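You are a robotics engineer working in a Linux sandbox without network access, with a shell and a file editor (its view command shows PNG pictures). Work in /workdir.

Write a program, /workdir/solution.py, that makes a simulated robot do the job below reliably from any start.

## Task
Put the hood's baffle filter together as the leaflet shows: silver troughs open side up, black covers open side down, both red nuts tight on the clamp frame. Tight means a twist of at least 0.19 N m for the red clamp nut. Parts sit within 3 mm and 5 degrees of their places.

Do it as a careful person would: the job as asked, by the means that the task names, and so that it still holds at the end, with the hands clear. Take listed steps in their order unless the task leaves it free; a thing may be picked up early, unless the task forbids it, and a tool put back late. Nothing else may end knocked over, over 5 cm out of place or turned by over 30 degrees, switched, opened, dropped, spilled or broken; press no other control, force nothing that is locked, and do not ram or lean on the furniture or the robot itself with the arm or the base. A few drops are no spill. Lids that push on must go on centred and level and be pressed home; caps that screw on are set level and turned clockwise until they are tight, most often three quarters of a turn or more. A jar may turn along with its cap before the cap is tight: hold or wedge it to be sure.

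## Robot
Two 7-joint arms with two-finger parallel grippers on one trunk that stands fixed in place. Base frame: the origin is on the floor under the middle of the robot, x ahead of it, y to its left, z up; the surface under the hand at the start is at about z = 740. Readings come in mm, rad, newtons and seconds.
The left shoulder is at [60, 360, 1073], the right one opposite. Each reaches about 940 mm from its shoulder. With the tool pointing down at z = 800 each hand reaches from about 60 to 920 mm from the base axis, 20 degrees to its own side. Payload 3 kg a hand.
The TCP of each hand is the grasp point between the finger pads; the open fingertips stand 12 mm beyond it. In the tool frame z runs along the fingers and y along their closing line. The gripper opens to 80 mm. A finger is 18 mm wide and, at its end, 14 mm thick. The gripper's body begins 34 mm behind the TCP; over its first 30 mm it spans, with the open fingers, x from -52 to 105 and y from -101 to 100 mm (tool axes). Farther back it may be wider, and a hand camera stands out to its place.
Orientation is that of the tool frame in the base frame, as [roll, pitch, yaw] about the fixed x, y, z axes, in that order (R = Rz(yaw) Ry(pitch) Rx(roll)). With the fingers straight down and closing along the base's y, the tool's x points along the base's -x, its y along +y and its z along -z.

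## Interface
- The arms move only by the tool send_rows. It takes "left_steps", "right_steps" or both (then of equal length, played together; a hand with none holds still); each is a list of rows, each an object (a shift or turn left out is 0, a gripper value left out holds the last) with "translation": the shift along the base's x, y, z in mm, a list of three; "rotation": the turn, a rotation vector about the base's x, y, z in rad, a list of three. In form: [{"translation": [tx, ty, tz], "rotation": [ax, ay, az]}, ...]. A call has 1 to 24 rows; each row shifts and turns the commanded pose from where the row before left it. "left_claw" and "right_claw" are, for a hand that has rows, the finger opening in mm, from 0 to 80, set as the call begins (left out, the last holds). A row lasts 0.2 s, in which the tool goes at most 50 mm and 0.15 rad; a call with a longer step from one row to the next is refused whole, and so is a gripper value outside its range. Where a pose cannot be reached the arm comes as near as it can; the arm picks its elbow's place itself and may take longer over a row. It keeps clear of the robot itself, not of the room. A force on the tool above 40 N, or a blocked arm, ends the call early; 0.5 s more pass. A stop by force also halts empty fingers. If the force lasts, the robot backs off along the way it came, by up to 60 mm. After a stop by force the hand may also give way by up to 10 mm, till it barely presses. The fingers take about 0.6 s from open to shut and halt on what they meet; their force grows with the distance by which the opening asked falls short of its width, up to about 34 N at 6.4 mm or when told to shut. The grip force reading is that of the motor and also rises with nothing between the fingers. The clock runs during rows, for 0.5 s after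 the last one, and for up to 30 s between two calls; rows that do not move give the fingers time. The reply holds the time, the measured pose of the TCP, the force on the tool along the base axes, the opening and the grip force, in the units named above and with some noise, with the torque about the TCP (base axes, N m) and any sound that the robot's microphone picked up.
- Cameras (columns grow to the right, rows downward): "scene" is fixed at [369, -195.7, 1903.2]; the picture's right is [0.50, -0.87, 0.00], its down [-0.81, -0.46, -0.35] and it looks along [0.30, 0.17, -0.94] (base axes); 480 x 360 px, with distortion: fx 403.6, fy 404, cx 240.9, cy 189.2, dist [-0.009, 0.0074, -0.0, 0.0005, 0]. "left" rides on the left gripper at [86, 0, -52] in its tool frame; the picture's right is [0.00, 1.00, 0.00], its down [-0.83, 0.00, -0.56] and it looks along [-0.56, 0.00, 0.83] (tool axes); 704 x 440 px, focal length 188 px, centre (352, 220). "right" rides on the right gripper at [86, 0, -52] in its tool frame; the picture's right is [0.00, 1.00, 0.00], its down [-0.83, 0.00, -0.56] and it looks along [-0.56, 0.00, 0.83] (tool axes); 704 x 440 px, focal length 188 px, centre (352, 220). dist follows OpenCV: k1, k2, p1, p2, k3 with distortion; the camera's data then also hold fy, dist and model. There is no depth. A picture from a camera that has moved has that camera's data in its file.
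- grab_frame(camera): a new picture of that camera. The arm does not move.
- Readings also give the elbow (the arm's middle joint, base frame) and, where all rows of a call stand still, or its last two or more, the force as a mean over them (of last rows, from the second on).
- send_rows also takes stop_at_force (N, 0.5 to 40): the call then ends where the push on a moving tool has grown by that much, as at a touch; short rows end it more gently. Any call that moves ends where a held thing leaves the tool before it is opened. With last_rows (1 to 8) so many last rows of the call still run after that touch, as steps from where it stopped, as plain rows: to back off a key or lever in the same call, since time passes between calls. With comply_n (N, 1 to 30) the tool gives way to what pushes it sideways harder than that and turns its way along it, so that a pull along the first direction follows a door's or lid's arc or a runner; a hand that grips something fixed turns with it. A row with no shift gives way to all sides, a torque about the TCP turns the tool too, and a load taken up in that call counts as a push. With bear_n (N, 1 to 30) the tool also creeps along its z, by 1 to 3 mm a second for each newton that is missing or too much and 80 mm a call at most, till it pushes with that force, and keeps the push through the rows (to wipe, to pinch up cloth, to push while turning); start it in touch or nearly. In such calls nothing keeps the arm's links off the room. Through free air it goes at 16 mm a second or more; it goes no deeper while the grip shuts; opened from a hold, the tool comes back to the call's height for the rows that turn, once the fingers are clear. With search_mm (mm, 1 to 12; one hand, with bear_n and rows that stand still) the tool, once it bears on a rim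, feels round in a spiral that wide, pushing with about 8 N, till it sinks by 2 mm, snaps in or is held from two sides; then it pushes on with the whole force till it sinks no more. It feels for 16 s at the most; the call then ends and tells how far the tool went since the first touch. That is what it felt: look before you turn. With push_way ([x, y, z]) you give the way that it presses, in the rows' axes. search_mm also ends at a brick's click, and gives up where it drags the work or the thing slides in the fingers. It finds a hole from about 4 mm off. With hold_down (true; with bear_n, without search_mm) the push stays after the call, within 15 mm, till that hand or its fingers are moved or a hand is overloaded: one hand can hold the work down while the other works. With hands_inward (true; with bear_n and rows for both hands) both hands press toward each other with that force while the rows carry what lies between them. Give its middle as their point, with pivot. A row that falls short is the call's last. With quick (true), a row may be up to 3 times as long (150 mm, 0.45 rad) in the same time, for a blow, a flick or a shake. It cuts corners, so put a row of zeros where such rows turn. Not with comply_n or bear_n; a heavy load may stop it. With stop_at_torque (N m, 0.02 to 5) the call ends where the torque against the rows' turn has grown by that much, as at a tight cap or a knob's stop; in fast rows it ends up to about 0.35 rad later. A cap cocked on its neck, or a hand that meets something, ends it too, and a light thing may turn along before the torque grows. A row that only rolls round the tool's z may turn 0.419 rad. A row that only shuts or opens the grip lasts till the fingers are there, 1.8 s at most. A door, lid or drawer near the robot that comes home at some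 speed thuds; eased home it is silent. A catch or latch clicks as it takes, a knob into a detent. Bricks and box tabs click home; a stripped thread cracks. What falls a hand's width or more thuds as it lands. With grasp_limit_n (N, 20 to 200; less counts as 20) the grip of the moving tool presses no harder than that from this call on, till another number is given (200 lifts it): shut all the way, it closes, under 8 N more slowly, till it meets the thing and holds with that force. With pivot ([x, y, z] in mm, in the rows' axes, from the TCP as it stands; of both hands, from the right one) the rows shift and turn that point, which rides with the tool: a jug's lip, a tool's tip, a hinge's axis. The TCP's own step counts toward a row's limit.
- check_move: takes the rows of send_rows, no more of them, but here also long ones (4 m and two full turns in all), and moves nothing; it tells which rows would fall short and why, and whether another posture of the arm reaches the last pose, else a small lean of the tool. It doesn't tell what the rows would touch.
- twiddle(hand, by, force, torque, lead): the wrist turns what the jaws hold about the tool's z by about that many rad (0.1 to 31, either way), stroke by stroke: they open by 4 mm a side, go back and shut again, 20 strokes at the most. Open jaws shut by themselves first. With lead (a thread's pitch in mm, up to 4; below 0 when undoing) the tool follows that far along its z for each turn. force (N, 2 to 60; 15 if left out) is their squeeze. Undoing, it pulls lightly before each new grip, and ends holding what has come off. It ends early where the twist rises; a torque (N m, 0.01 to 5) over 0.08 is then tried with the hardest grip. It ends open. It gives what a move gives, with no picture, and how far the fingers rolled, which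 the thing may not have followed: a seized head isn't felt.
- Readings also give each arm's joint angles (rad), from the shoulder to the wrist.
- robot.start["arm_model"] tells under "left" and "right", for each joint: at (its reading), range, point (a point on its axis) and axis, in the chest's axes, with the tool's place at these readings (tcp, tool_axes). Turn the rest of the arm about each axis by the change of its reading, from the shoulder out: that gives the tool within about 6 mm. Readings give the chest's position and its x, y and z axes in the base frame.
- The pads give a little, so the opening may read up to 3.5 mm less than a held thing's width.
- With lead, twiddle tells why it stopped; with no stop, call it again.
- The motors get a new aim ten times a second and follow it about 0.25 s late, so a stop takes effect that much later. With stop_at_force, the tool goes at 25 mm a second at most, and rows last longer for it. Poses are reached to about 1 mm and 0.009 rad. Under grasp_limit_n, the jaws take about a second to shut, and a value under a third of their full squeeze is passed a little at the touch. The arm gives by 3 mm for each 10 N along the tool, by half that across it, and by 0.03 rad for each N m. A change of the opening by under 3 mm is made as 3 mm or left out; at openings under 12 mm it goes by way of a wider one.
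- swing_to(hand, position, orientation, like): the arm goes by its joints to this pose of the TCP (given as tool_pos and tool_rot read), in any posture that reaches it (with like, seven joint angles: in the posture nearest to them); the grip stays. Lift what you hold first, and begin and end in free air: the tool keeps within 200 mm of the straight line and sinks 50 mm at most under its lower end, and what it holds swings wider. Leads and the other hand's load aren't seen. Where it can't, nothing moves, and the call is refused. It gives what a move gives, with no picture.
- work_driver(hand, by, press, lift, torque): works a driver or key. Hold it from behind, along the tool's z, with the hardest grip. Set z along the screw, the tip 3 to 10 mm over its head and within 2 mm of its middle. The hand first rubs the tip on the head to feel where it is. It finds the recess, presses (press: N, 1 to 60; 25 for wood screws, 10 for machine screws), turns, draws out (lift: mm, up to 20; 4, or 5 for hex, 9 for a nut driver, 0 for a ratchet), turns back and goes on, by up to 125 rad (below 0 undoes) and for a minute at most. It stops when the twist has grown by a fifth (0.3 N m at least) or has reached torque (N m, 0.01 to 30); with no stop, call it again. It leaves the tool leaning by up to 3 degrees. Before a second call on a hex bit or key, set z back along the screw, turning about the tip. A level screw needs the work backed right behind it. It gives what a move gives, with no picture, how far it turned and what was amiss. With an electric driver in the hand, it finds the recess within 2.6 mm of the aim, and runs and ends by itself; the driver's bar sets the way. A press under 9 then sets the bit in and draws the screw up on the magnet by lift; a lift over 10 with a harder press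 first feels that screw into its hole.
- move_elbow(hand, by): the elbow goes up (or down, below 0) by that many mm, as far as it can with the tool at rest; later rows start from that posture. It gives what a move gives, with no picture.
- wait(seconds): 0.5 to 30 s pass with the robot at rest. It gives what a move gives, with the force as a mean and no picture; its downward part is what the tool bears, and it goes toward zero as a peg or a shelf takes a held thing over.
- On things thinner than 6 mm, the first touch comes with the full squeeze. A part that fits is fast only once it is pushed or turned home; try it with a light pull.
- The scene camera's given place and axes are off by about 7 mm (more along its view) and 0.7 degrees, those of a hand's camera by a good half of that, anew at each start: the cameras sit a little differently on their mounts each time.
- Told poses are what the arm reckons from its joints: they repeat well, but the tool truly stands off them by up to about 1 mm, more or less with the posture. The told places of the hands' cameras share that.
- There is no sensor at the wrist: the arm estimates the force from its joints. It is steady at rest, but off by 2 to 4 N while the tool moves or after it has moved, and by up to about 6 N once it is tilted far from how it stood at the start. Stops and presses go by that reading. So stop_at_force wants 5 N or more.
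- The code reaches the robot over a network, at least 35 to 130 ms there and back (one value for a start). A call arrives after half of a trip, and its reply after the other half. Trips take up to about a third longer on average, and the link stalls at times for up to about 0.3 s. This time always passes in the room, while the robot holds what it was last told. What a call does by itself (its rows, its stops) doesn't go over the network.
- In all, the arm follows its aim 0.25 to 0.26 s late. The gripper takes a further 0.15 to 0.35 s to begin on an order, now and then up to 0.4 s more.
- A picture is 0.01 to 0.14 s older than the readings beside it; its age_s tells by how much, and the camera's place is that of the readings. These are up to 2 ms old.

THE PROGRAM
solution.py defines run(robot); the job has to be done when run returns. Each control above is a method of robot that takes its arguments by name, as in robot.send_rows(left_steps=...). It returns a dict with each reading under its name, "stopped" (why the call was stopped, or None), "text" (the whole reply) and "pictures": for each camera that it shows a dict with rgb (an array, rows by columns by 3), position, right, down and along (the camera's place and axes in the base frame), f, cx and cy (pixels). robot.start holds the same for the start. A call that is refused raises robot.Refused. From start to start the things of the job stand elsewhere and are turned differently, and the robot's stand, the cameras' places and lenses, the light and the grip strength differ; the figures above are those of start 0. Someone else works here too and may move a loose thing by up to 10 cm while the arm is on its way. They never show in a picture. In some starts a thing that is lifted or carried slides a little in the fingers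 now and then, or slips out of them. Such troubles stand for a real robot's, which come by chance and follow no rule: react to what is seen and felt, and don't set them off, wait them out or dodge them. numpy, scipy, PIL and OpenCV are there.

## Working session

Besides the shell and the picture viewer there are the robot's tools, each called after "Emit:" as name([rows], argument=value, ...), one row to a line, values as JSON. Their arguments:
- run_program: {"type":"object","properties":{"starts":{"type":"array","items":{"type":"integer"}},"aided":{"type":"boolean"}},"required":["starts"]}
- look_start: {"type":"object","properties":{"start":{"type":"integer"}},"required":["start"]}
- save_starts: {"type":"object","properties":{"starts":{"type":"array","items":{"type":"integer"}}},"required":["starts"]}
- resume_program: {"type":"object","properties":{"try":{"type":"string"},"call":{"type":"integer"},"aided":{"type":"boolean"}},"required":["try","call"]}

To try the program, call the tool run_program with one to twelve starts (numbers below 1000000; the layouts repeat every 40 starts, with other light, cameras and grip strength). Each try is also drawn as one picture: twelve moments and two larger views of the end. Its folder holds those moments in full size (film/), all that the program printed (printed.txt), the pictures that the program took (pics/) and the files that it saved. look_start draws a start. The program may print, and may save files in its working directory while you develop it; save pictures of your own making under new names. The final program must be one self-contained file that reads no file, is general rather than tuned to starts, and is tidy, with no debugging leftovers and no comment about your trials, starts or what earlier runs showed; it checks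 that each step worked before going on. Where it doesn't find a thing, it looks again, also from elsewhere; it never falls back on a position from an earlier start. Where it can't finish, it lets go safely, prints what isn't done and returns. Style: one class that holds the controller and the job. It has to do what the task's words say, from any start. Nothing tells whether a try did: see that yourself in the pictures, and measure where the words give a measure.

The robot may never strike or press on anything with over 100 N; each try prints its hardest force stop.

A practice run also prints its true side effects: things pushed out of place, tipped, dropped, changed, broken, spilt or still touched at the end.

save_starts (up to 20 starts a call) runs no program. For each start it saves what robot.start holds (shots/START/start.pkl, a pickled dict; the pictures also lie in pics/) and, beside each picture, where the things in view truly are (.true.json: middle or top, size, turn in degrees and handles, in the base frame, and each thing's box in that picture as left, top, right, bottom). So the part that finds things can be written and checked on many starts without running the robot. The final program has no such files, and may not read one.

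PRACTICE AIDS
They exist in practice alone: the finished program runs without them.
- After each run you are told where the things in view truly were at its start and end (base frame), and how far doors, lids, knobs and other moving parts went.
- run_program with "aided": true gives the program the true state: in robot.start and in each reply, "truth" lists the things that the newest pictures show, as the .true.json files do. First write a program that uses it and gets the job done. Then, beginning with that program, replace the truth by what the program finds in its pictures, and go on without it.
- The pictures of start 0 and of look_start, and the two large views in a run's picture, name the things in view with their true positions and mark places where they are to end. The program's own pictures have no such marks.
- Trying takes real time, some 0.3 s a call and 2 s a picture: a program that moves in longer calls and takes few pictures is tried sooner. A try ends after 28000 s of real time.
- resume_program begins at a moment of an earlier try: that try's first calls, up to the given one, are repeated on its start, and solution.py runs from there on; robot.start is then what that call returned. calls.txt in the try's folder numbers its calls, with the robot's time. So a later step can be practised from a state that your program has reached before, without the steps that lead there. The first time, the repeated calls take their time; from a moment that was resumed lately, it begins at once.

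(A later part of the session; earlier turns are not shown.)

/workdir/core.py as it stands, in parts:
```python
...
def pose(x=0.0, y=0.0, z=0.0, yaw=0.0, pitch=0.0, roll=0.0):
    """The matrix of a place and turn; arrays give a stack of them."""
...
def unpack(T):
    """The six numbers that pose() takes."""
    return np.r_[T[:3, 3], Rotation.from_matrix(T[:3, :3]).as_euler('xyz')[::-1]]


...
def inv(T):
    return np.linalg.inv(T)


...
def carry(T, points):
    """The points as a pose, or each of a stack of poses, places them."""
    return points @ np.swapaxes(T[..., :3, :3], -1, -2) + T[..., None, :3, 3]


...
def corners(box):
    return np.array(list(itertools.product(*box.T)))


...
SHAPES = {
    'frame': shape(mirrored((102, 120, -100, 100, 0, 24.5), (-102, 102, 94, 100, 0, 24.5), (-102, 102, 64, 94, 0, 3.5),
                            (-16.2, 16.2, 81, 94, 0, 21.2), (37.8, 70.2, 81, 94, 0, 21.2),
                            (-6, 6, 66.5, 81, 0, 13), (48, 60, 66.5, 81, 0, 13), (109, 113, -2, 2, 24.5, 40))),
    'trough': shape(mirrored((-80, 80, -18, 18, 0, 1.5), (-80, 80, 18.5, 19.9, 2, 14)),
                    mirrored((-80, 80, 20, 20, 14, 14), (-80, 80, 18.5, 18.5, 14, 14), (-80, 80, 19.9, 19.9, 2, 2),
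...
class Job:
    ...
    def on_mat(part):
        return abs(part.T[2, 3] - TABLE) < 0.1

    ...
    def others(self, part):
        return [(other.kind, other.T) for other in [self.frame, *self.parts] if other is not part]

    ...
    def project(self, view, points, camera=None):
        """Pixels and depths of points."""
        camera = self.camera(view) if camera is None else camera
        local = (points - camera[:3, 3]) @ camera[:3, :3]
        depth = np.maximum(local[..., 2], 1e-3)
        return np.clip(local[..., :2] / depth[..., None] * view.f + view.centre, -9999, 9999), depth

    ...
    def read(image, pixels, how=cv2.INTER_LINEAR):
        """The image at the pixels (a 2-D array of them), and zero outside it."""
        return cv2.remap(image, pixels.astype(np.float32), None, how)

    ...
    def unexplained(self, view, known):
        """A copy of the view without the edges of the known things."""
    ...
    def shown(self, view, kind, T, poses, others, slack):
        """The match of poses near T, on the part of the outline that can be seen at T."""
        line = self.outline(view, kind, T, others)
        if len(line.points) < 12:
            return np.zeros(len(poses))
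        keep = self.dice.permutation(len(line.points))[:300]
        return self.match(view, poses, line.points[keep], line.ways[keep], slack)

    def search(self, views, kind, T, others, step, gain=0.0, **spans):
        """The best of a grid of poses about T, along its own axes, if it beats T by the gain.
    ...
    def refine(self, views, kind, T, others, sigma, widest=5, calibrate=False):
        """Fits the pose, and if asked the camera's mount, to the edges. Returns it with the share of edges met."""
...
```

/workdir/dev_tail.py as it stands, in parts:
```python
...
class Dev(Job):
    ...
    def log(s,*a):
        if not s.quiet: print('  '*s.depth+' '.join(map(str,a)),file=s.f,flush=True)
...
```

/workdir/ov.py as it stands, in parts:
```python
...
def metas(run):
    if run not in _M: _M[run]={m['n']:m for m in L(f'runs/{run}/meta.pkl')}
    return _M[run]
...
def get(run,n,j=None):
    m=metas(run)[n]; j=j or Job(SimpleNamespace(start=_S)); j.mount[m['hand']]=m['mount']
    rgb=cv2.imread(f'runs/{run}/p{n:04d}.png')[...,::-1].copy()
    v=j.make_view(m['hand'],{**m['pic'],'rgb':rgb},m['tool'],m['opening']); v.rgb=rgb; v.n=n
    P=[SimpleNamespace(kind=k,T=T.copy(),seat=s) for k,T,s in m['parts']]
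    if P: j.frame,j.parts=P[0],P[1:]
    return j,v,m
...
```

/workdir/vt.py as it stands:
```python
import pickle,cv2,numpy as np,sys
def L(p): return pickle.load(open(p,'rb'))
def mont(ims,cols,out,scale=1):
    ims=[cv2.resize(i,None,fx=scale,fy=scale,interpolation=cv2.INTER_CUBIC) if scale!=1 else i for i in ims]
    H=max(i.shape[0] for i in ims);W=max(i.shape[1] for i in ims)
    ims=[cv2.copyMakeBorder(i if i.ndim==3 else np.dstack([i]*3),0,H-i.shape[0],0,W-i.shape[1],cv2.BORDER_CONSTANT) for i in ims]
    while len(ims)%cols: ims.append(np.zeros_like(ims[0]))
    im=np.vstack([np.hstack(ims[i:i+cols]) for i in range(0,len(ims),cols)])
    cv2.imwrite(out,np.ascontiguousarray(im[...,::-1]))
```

Emit:
run_program(starts=[1,5,7,9,17,20], aided=true)

```text
start 1: the program ran to its end; ended at 216 s after 127 calls; force stops 0; side effects: none; picture: runs/023_start1/film.png
truly, at the start (base frame, mm): filter frame middle [528.0, 65.0, 760.0], turned 1.0 degrees; silver trough middle [399.0, 283.0, 747.0], turned 145.0 degrees; silver trough middle [596.0, 276.0, 747.0], turned 24.0 degrees; silver trough middle [713.0, 269.0, 747.0], turned -17.0 degrees; silver trough middle [799.0, 230.0, 747.0], turned -177.0 degrees; black cover middle [748.0, 429.0, 747.0], turned 76.0 degrees; black cover middle [724.0, 554.0, 747.0], turned 110.0 degrees; black cover middle [412.0, -409.0, 747.0], turned -65.0 degrees; clamp frame middle [734.0, -215.0, 756.0], turned -96.0 degrees; red clamp nut middle [513.0, -246.0, 747.0], turned -52.0 degrees; red clamp nut middle [710.0, -435.0, 747.0], turned 169.0 degrees
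truly, at the end (base frame, mm): filter frame middle [528.0, 65.0, 760.0], turned 1.0 degrees; silver trough middle [556.0, 80.0, 760.0], turned 1.0 degrees; silver trough middle [609.0, 65.0, 751.0], turned 1.0 degrees; silver trough middle [713.0, 269.0, 747.0], turned -17.0 degrees; silver trough middle [799.0, 230.0, 747.0], turned -177.0 degrees; black cover middle [748.0, 429.0, 747.0], turned 76.0 degrees; black cover middle [724.0, 554.0, 747.0], turned 110.0 degrees; black cover middle [412.0, -409.0, 747.0], turned -65.0 degrees; clamp frame middle [734.0, -215.0, 756.0], turned -96.0 degrees; red clamp nut middle [513.0, -246.0, 747.0], turned -52.0 degrees; red clamp nut middle [710.0, -435.0, 747.0], turned 169.0 degrees
Stopped: cannot get at the next trough
Not done: trough, trough, trough, cover, cover, cover, clamp, nut, nut
t215 calls 127 elbow 383 inject#48 RECOVER#52 UNSEATED#64 inject#104 RECOVER#112 UNSEATED#125

start 5: the program ran to its end; ended at 994 s after 641 calls; force stops 0; side effects: none; picture: runs/023_start5/film.png
truly, at the start (base frame, mm): filter frame middle [632.0, -70.0, 760.0], turned -12.0 degrees; silver trough middle [529.0, 136.0, 747.0], turned -89.0 degrees; silver trough middle [681.0, 156.0, 747.0], turned -12.0 degrees; silver trough middle [783.0, 181.0, 747.0], turned 4.0 degrees; silver trough middle [864.0, 107.0, 747.0], turned 14.0 degrees; black cover middle [646.0, 311.0, 747.0], turned -105.0 degrees; black cover middle [762.0, 445.0, 747.0], turned -92.0 degrees; black cover middle [648.0, -575.0, 747.0], turned -71.0 degrees; clamp frame middle [787.0, -367.0, 756.0], turned -83.0 degrees; red clamp nut middle [432.0, -154.0, 747.0], turned 49.0 degrees; red clamp nut middle [577.0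, -319.0, 747.0], turned -106.0 degrees
truly, at the end (base frame, mm): filter frame middle [635.0, -75.0, 760.0], turned -15.0 degrees; silver trough middle [714.0, -97.0, 751.0], turned 165.0 degrees; silver trough middle [662.0, -82.0, 751.0], turned -15.0 degrees; silver trough middle [609.0, -68.0, 751.0], turned -16.0 degrees; silver trough middle [558.0, -54.0, 751.0], turned -15.0 degrees; black cover middle [688.0, -90.0, 758.0], turned 165.0 degrees; black cover middle [636.0, -76.0, 758.0], turned 165.0 degrees; black cover middle [584.0, -61.0, 758.0], turned -15.0 degrees; clamp frame middle [636.0, -76.0, 781.0], turned -15.0 degrees; red clamp nut middle [742.0, -104.0, 776.0], turned -6.0 degrees; red clamp nut middle [528.0, -46.0, 776.0], turned -112.0 degrees
The baffle filter is together and both nuts are tight.
t994 calls 641 elbow 408 no_approach#96 no_pick#96 inject#140 RECOVER#144 UNSEATED#156 drag#192 drag#203 down#223 inject#271 RECOVER#278 drag#321 inject#347 RECOVER#351 UNSEATED#362 inject#406 RECOVER#410 UNSEATED#422

start 7: the program ran to its end; ended at 592 s after 369 calls; force stops 0; side effects: none; picture: runs/023_start7/film.png
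truly, at the start (base frame, mm): filter frame middle [698.0, -14.0, 760.0], turned 102.0 degrees; silver trough middle [473.0, 236.0, 747.0], turned 159.0 degrees; silver trough middle [590.0, 237.0, 747.0], turned 169.0 degrees; silver trough middle [688.0, 235.0, 747.0], turned 5.0 degrees; silver trough middle [908.0, 304.0, 747.0], turned 145.0 degrees; black cover middle [684.0, 356.0, 747.0], turned -89.0 degrees; black cover middle [537.0, 450.0, 747.0], turned -98.0 degrees; black cover middle [445.0, -403.0, 747.0], turned 127.0 degrees; clamp frame middle [734.0, -294.0, 756.0], turned -90.0 degrees; red clamp nut middle [665.0, -462.0, 747.0], turned 78.0 degrees; red clamp nut middle [462.0, -218.0, 747.0], turned 76.0 degrees
truly, at the end (base frame, mm): filter frame middle [698.0, -14.0, 760.0], turned 102.0 degrees; silver trough middle [704.0, -40.0, 751.0], turned 102.0 degrees; silver trough middle [715.0, -93.0, 751.0], turned 102.0 degrees; silver trough middle [693.0, 13.0, 751.0], turned 102.0 degrees; silver trough middle [682.0, 65.0, 751.0], turned -78.0 degrees; black cover middle [709.0, -67.0, 758.0], turned -78.0 degrees; black cover middle [687.0, 38.0, 758.0], turned -78.0 degrees; black cover middle [637.0, -72.0, 772.0], turned 107.0 degrees; clamp frame middle [734.0, -294.0, 756.0], turned -90.0 degrees; red clamp nut middle [665.0, -462.0, 747.0], turned 78.0 degrees; red clamp nut middle [462.0, -218.0, 747.0], turned 76.0 degrees
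Stopped: dev limit
Not done: cover, clamp, nut, nut
t592 calls 369 elbow 374 inject#74 RECOVER#78 UNSEATED#90 inject#101 RECOVER#105 UNSEATED#116 drag#172 left_the#191 RECOVER#191 UNSEATED#203 no_pick#203 left_the#214 RECOVER#214 UNSEATED#226 inject#237 RECOVER#242 UNSEATED#255 inject#350 RECOVER#354 UNSEATED#367

start 9: the program ran to its end; ended at 615 s after 387 calls; force stops 0; side effects: none; picture: runs/023_start9/film.png
truly, at the start (base frame, mm): filter frame middle [707.0, -22.0, 760.0], turned -88.0 degrees; silver trough middle [497.0, 166.0, 747.0], turned 31.0 degrees; silver trough middle [614.0, 227.0, 747.0], turned 5.0 degrees; silver trough middle [693.0, 231.0, 747.0], turned -8.0 degrees; silver trough middle [820.0, 207.0, 747.0], turned -2.0 degrees; black cover middle [795.0, 371.0, 747.0], turned -94.0 degrees; black cover middle [495.0, 457.0, 747.0], turned 70.0 degrees; black cover middle [516.0, -264.0, 747.0], turned -163.0 degrees; clamp frame middle [734.0, -294.0, 756.0], turned -90.0 degrees; red clamp nut middle [677.0, -531.0, 747.0], turned -157.0 degrees; red clamp nut middle [726.0, -499.0, 747.0], turned 161.0 degrees; baffle filter leaflet middle [964.0, -16.0, 873.0], turned -91.0 degrees
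truly, at the end (base frame, mm): filter frame middle [707.0, -22.0, 760.0], turned -88.0 degrees; silver trough middle [694.0, -103.0, 760.0], turned -89.0 degrees; silver trough middle [708.0, -48.0, 751.0], turned -88.0 degrees; silver trough middle [706.0, 6.0, 751.0], turned 91.0 degrees; silver trough middle [705.0, 59.0, 751.0], turned 92.0 degrees; black cover middle [795.0, 371.0, 747.0], turned -94.0 degrees; black cover middle [495.0, 457.0, 747.0], turned 70.0 degrees; black cover middle [660.0, -87.0, 768.0], turned 83.0 degrees; clamp frame middle [734.0, -294.0, 756.0], turned -90.0 degrees; red clamp nut middle [677.0, -531.0, 747.0], turned -157.0 degrees; red clamp nut middle [726.0, -499.0, 747.0], turned 161.0 degrees
Stopped: dev limit
Not done: cover, cover, cover, clamp, nut, nut
t615 calls 387 elbow 398 inject#50 RECOVER#57 inject#79 RECOVER#83 UNSEATED#96 inject#110 RECOVER#118 drag#168 left_the#225 RECOVER#226 inject#226 down#230 RECOVER#231 UNSEATED#243 no_pick#256 no_pick#264 inject#274 RECOVER#278 UNSEATED#290 RECOVER#340 down#341 inject#368 RECOVER#372 UNSEATED#385

start 17: the program ran to its end; ended at 132 s after 69 calls; force stops 0; side effects: none; picture: runs/023_start17/film.png
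truly, at the start (base frame, mm): filter frame middle [698.0, 0.0, 760.0], turned -86.0 degrees; silver trough middle [583.0, 226.0, 747.0], turned -2.0 degrees; silver trough middle [688.0, 226.0, 747.0], turned 13.0 degrees; silver trough middle [502.0, 86.0, 747.0], turned -10.0 degrees; silver trough middle [793.0, 271.0, 747.0], turned -159.0 degrees; black cover middle [597.0, 354.0, 747.0], turned -91.0 degrees; black cover middle [691.0, 448.0, 747.0], turned 107.0 degrees; black cover middle [452.0, -355.0, 747.0], turned 6.0 degrees; clamp frame middle [731.0, -315.0, 756.0], turned -94.0 degrees; red clamp nut middle [599.0, -514.0, 747.0], turned 6.0 degrees; red clamp nut middle [570.0, -294.0, 747.0], turned -20.0 degrees
truly, at the end (base frame, mm): filter frame middle [698.0, 0.0, 760.0], turned -86.0 degrees; silver trough middle [583.0, 226.0, 747.0], turned -2.0 degrees; silver trough middle [688.0, 226.0, 747.0], turned 13.0 degrees; silver trough middle [560.0, 27.0, 762.0], turned -27.0 degrees; silver trough middle [793.0, 271.0, 747.0], turned -159.0 degrees; black cover middle [597.0, 354.0, 747.0], turned -91.0 degrees; black cover middle [691.0, 448.0, 747.0], turned 107.0 degrees; black cover middle [452.0, -355.0, 747.0], turned 6.0 degrees; clamp frame middle [731.0, -315.0, 756.0], turned -94.0 degrees; red clamp nut middle [599.0, -514.0, 747.0], turned 6.0 degrees; red clamp nut middle [570.0, -294.0, 747.0], turned -20.0 degrees
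Stopped: cannot get at the next trough
Not done: trough, trough, trough, trough, cover, cover, cover, clamp, nut, nut
t132 calls 69 elbow 374 inject#51 RECOVER#55 UNSEATED#67

start 20: the program ran to its end; ended at 661 s after 435 calls; force stops 0; side effects: none; picture: runs/023_start20/film.png
truly, at the start (base frame, mm): filter frame middle [682.0, 24.0, 760.0], turned -86.0 degrees; silver trough middle [564.0, 370.0, 747.0], turned -86.0 degrees; silver trough middle [545.0, 239.0, 747.0], turned -124.0 degrees; silver trough middle [759.0, 257.0, 747.0], turned 12.0 degrees; silver trough middle [864.0, 264.0, 747.0], turned 3.0 degrees; black cover middle [797.0, 400.0, 747.0], turned -85.0 degrees; black cover middle [738.0, 530.0, 747.0], turned 40.0 degrees; black cover middle [480.0, -411.0, 747.0], turned -68.0 degrees; clamp frame middle [784.0, -244.0, 756.0], turned -90.0 degrees; red clamp nut middle [399.0, -266.0, 747.0], turned 103.0 degrees; red clamp nut middle [864.0, -412.0, 747.0], turned -107.0 degrees
truly, at the end (base frame, mm): filter frame middle [682.0, 24.0, 760.0], turned -86.0 degrees; silver trough middle [684.0, -3.0, 751.0], turned -86.0 degrees; silver trough middle [688.0, -56.0, 751.0], turned -85.0 degrees; silver trough middle [680.0, 51.0, 751.0], turned 95.0 degrees; silver trough middle [676.0, 105.0, 751.0], turned 95.0 degrees; black cover middle [686.0, -29.0, 758.0], turned -85.0 degrees; black cover middle [680.0, 200.0, 747.0], turned 94.0 degrees; black cover middle [663.0, 75.0, 764.0], turned -85.0 degrees; clamp frame middle [784.0, -244.0, 756.0], turned -90.0 degrees; red clamp nut middle [399.0, -266.0, 747.0], turned 103.0 degrees; red clamp nut middle [864.0, -412.0, 747.0], turned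 -107.0 degrees
Stopped: dev limit
Not done: cover, clamp, nut, nut
t660 calls 435 elbow 422 inject#77 RECOVER#84 drag#114 inject#132 RECOVER#136 UNSEATED#147 inject#157 RECOVER#161 UNSEATED#173 inject#238 RECOVER#242 UNSEATED#254 inject#267 RECOVER#280 drag#292 inject#317 RECOVER#321 UNSEATED#333 no_pick#341 RECOVER#359 down#360 RECOVER#416 down#417
```

```bash
cd /workdir && for s in 1 5 7 9 17 20; do echo "== $s"; grep -A3 FALLEN runs/023_start$s/log.txt | grep -E 'FALLEN|> (pick|drag)' | sed 's/^ *//; s/ at(.*//; s/TRUE//; s/  */ /g' | cut -c1-120; done
```

```text
== 1
FALLEN p64 trough True (603.3 175.2 762.2|y99.7 p15.6 r2.7) d[-0.7 0.1 -0. ] yaw 0.7 tilt 16
> pick left trough grip(10.0 19.2 16.5|y180.0 p0.0 r0.0)
FALLEN p125 trough True (557.0 81.0 765.0|y-88.6 p11.0 r179.6) d[ 0.9 2.3 -1.8] yaw 0.4 tilt 9
== 5
FALLEN p156 trough True (666.2 36.3 761.8|y83.5 p15.5 r0.6) d[ 0.5 0.2 -0.5] yaw 0.5 tilt 16
> pick right trough grip(-10.0 19.2 16.5|y-0.0 p0.0 r0.0)
FALLEN p321 cover True (582.0 -57.0 750.2|y77.2 p0.2 r-22.1) d[-0.6 1.6 -1.3] yaw 0.2 tilt 0
> drag left cover grip(0.0 0.0 26.0|y-90.0 p0.0 r0.0)
FALLEN p362 cover True (706.2 219.3 740.0|y178.0 p0.0 r0.0) d[ 0.2 0.3 -0. ] yaw 1.0 tilt 0
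> pick left cover grip(28.0 0.0 19.5|y180.0 p0.0 r0.0)
FALLEN p422 clamp True (627.5 -103.3 774.9|y158.7 p-1.4 r-8.7) d[ 0. 1.3 -0.5] yaw -0.3 tilt 9
> pick left clamp grip(12.0 0.0 30.0|y180.0 p0.0 r0.0)
== 7
FALLEN p90 trough True (672.6 -41.8 753.7|y12.2 p9.9 r-0.2) d[-1.3 0.5 -0.4] yaw -0.8 tilt 10
> pick right trough grip(-10.0 19.3 16.5|y0.0 p0.0 r0.0)
FALLEN p116 trough True (675.1 -42.5 753.7|y11.8 p9.8 r0.1) d[-1.7 0.8 -0.4] yaw -0.2 tilt 10
> pick right trough grip(-25.0 19.2 16.5|y-0.0 p0.0 r0.0)
FALLEN p203 trough True (907.7 347.2 740.0|y54.0 p0.0 r-0.0) d[-0.3 0.2 0. ] yaw 0.0 tilt 0
> pick left trough grip(-40.0 19.3 21.5|y-0.0 p-16.0 r0.0)
FALLEN p226 trough True (854.5 289.9 740.0|y54.3 p0.0 r-0.0) d[-0.5 -0.1 0. ] yaw 0.3 tilt 0
> pick left trough grip(-10.0 19.2 19.5|y0.0 p0.0 r-0.0)
FALLEN p255 trough True (716.0 159.4 740.7|y-150.6 p-0.8 r7.0) d[-0.3 0.2 0.7] yaw 0.4 tilt 0
> pick left trough grip(10.0 19.2 19.5|y180.0 p0.0 r0.0)
FALLEN p367 cover True (636.0 -71.4 765.0|y16.9 p0.0 r-2.9) d[-1.1 1. 0. ] yaw -0.1 tilt 0
== 9
FALLEN p68 trough True (704.2 -101.5 750.0|y2.8 p9.2 r-1.6) d[11.3 0.7 -3. ] yaw -0.2 tilt 9
> pick left trough grip(10.0 -19.2 16.5|y180.0 p0.0 r0.0)
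FALLEN p96 trough True (633.4 142.3 756.0|y128.4 p9.9 r8.1) d[0.5 0.9 0.9] yaw 1.4 tilt 12
> pick left trough grip(10.0 19.3 16.5|y180.0 p0.0 r0.0)
FALLEN p131 trough True (701.6 -48.4 757.3|y0.4 p1.4 r-177.3) d[-6.6 1. -0.7] yaw -1.6 tilt 0
> pick left trough grip(10.0 -19.2 16.5|y180.0 p0.0 r0.0)
FALLEN p168 trough True (709.8 7.5 762.3|y-178.8 p0.6 r-173.6) d[3.9 0.7 4.3] yaw -0.8 tilt 0
> drag left trough grip(-1.9 0.0 14.6|y-105.0 p-8.0 r0.0)
FALLEN p216 trough True (705.3 61.5 743.9|y-177.8 p1.3 r-6.4) d[ 0.2 1.7 -0.1] yaw 0.2 tilt 0
> pick left cover grip(14.0 0.0 16.0|y180.0 p0.0 r0.0)
FALLEN p243 cover True (518.4 -262.4 738.7|y106.6 p-0.0 r-11.7) d[ 0.1 0.2 -1.5] yaw -0.4 tilt 0
FALLEN p290 cover True (609.8 -138.1 761.8|y17.9 p-10.8 r18.5) d[ 0.3 0.5 -0.7] yaw -3.1 tilt 18
> pick right cover grip(-28.0 0.0 16.0|y-0.0 p0.0 r-0.0)
FALLEN p385 cover True (660.0 -86.7 760.9|y-7.5 p8.9 r-4.4) d[ 1.1 0.7 -0.2] yaw -0.5 tilt 9
== 17
FALLEN p67 trough True (559.8 27.1 765.5|y63.8 p-1.8 r161.3) d[ 1.9 -0.7 -3.2] yaw 0.8 tilt 16
== 20
FALLEN p147 trough True (715.5 185.6 740.0|y172.8 p-0.0 r0.0) d[-0.5 0.6 -0. ] yaw -0.2 tilt 0
> pick left trough grip(10.0 -19.2 19.5|y180.0 p0.0 r0.0)
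FALLEN p173 trough True (697.7 134.5 765.7|y82.2 p0.3 r0.1) d[-1.3 0.5 0.7] yaw 0.2 tilt 0
> pick left trough grip(10.0 19.2 19.5|y180.0 p0.0 r0.0)
FALLEN p254 cover True (611.8 -26.8 765.0|y8.4 p0.2 r-3.4) d[-1.2 0.6 -0. ] yaw 0.4 tilt 0
> pick right cover grip(-28.0 0.0 16.0|y-0.0 p0.0 r-0.0)
FALLEN p292 cover True (659.7 75.8 756.6|y5.1 p6.2 r-5.0) d[-1.6 0.5 -0.5] yaw 0.1 tilt 6
> drag left cover grip(0.0 0.0 26.0|y-60.0 p0.0 r0.0)
FALLEN p333 cover True (684.5 343.3 738.5|y129.0 p0.1 r-17.5) d[-1.1 -0. -1.8] yaw 0.0 tilt 0
> pick left cover grip(14.0 0.0 19.5|y180.0 p0.0 r0.0)
```

```bash
cd /workdir && cat > fc.py <<'E'
from ov import *
import re,glob,sys,time
KIND={'filter frame':'frame','silver trough':'trough','black cover':'cover','clamp frame':'clamp','red clamp nut':'nut'}
def cases(pat):
    out=[]
    for d in sorted(glob.glob('runs/'+pat)):
        for m in re.finditer(r'FALLEN p(\d+) (\w+) \w+ \((\S+) (\S+) (\S+)\|y(\S+) p(\S+) r(\S+)\)',open(d+'/log.txt').read()):
            g=m.groups(); v=np.array(g[2:],float); out.append((d[5:],int(g[0]),g[1],pose(*v[:3],*np.radians(v[3:]))))
    return out
def load(run,last,kind,T,k=5):
    M=metas(run); ns=[n for n in sorted(M) if n<=last][-k:]
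    V=[get(run,n) for n in ns]; j=V[-1][0]; vs=[v for _,v,_ in V]; m=V[-1][2]
    part=min((p for p in j.parts if p.seat is None and p.kind==kind),key=lambda p:np.linalg.norm(p.T[:2,3]-T[:2,3])+100*j.on_mat(p))
    j.mat=SimpleNamespace(left=700,right=-500,near=260,back=1100)
    try: j.leaflet=L(sorted(glob.glob(f'runs/{run}/state*.pkl'))[0])['leaflet']
    except Exception: pass
    return j,vs,part,m
def versus(m,kind,T):
    c=carry(T,np.array([[0,0,SHAPES[kind].size[2]/2]]))[0]
    t=min((t for t in m['truth'] if KIND.get(t['name'])==kind),key=lambda t:np.linalg.norm(c-t['centre']))
    lo=carry(T,corners(SHAPES[kind].hull[0]))[:,2]
    return 'd%s tilt %d/%.0f z[%.0f %.0f]'%((c-t['centre']).round().astype(int),t['tilt'],np.degrees(np.arccos(min(1,T[2,2]))),lo.min()-t['foot_top_z'][0],lo.max()-t['foot_top_z'][1])
E
cat > t3.py <<'E'
from fc import *
for run,n,kind,T in cases('023*'):
    if abs(unpack(T)[5])<.1: continue
    j,vs,part,m=load(run,n,kind,T); oth=j.others(part); us=[j.unexplained(v,oth) for v in vs]
    h=pose(z=SHAPES[kind].size[2]/2); u=unpack(T@h); row=[]
    for r in (-30,-20,-10,0,10,20,30):
        P=pose(*u[:5],np.radians(r))@inv(h)
        P=j.search(us,kind,P,oth,1.2,x=6,y=2.5,z=4)
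        P,s=j.refine(vs,kind,P,oth,[3,3,3,.1,3,3],3)
        row.append('%.2f'%np.mean([j.shown(v,kind,P,P[None],oth,.8) for v in us]))
    print(run[4:],n,kind[:2],'r%.0f'%np.degrees(u[5]),versus(m,kind,T),'|',*row)
E
python t3.py
```

```text
start1 125 tr r180 d[ 1  2 -2] tilt 9/169 z[-4 1] | 0.37 0.48 0.41 0.49 0.44 0.45 0.41
start17 67 tr r161 d[ 2 -1 -3] tilt 16/161 z[3 -10] | 0.53 0.53 0.50 0.48 0.48 0.40 0.37
start20 333 co r-18 d[-1  0 -2] tilt 0/18 z[-8 4] | 0.66 0.74 0.73 0.79 0.79 0.65 0.53
start5 321 co r-22 d[-1  2 -1] tilt 0/22 z[-9 6] | 0.51 0.51 0.50 0.45 0.54 0.49 0.40
start5 422 cl r-9 d[ 0  1 -1] tilt 9/9 z[-1 -1] | 0.18 0.27 0.55 0.27 0.19 0.14 0.12
start7 255 tr r7 d[0 0 1] tilt 0/7 z[-3 4] | 0.46 0.53 0.55 0.65 0.64 0.59 0.57
start9 96 tr r8 d[0 1 1] tilt 12/13 z[-1 1] | 0.42 0.41 0.42 0.50 0.58 0.45 0.47
start9 131 tr r-177 d[-7  1 -1] tilt 0/177 z[-4 2] | 0.41 0.46 0.44 0.49 0.52 0.46 0.37
start9 168 tr r-174 d[4 1 4] tilt 0/174 z[1 7] | 0.37 0.36 0.41 0.45 0.46 0.40 0.37
start9 216 tr r-6 d[0 2 0] tilt 0/7 z[-4 4] | 0.39 0.45 0.39 0.46 0.46 0.33 0.30
start9 243 co r-12 d[ 0  0 -1] tilt 0/12 z[-5 2] | 0.54 0.66 0.71 0.70 0.71 0.63 0.54
start9 290 co r18 d[ 0  0 -1] tilt 18/21 z[-2 0] | 0.33 0.33 0.40 0.44 0.51 0.60 0.49
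```

```bash
cd /workdir && cat > t4.py <<'E'
from fc import *
rows=[]
want=[a.split(':') for a in sys.argv[1:]]
for run,n,kind,T in cases('0[2-9]*'):
    if [run,str(n)] not in want: continue
    j,vs,part,m=load(run,n,kind,T); ims=[]
    for v in [vs[k] for k in (4,0,3,2)]:
        c=j.project(v,carry(T,np.array([[0,0,7.]])))[0][0].astype(int); c=np.clip(c,100,[604,340])
        im=cv2.resize((255*(v.rgb[c[1]-100:c[1]+100,c[0]-100:c[0]+100]/255)**.8).astype(np.uint8),None,fx=2,fy=2,interpolation=cv2.INTER_CUBIC); ims.append(im[::-1,::-1])
    rows.append(np.hstack(ims))
cv2.imwrite('v/a.png',np.vstack(rows)[...,::-1])
E
python t4.py 023_start1:125 023_start17:67 023_start9:131
```

```text
Traceback (most recent call last):
  File "/workdir/t4.py", line 4, in <module>
    for run,n,kind,T in cases('0[2-9]*'):
                        ~~~~~^^^^^^^^^^^
  File "/workdir/fc.py", line 7, in cases
    for m in re.finditer(r'FALLEN p(\d+) (\w+) \w+ \((\S+) (\S+) (\S+)\|y(\S+) p(\S+) r(\S+)\)',open(d+'/log.txt').read()):
                                                                                                ~~~~^^^^^^^^^^^^^^
FileNotFoundError: [Errno 2] No such file or directory: 'runs/020_start26/log.txt'
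```

View /workdir/v/a.png

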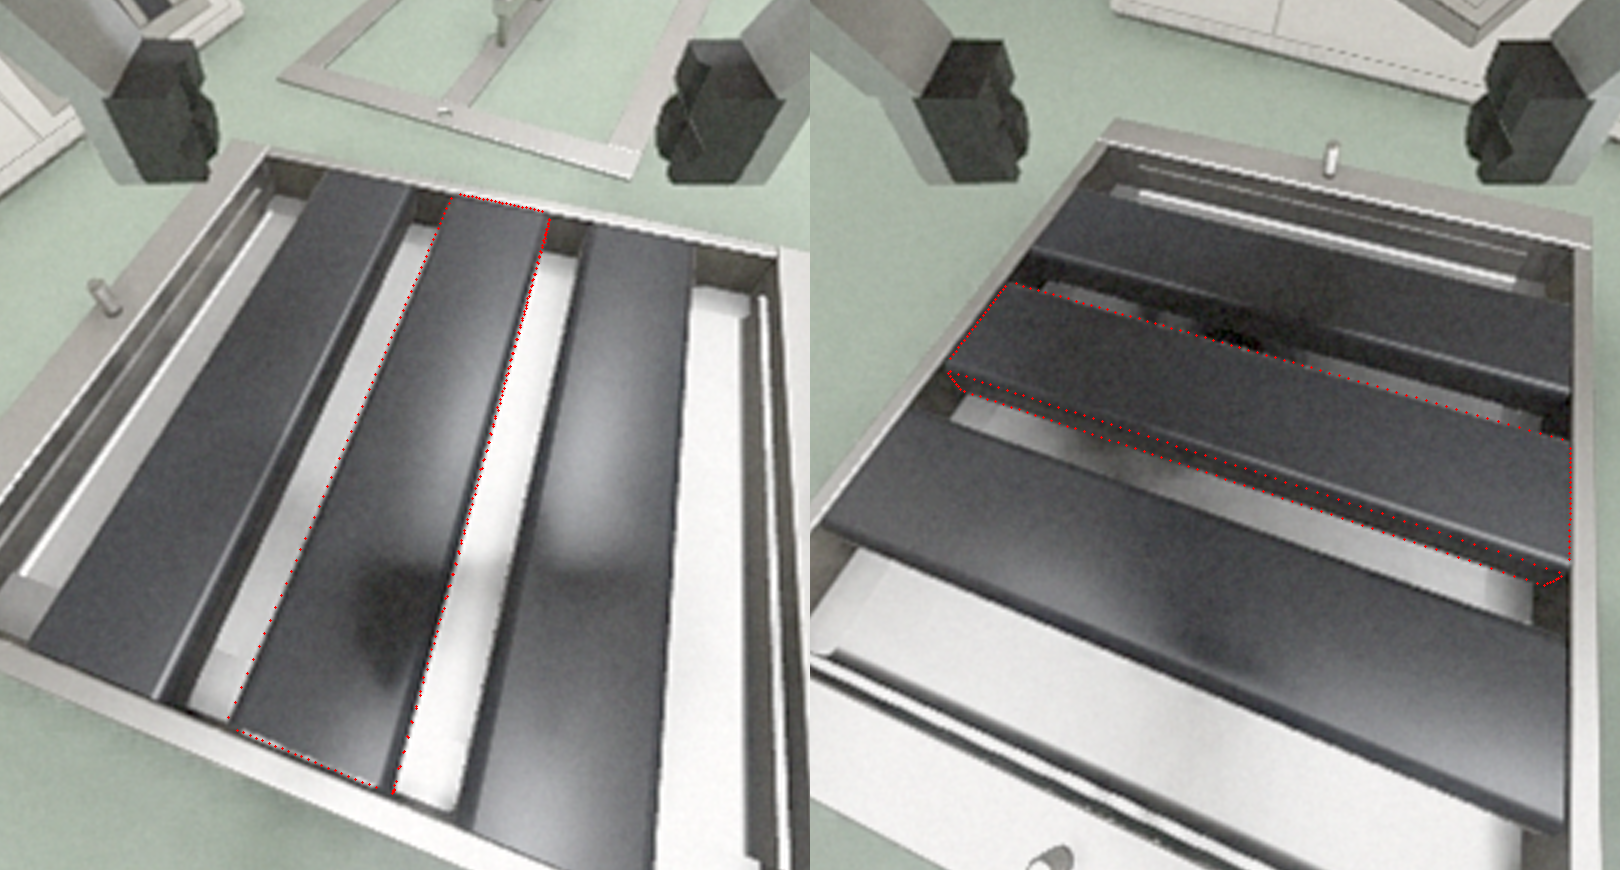

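```bash
cd /workdir && sed -i "s/for d in sorted(glob.glob('runs\/'+pat)):/for d in [f[:-8] for f in sorted(glob.glob('runs\/'+pat+'\/log.txt'))]:/" fc.py && python t4.py 023_start1:125 023_start17:67 023_start9:131 && echo ok
```

```text
ok
```

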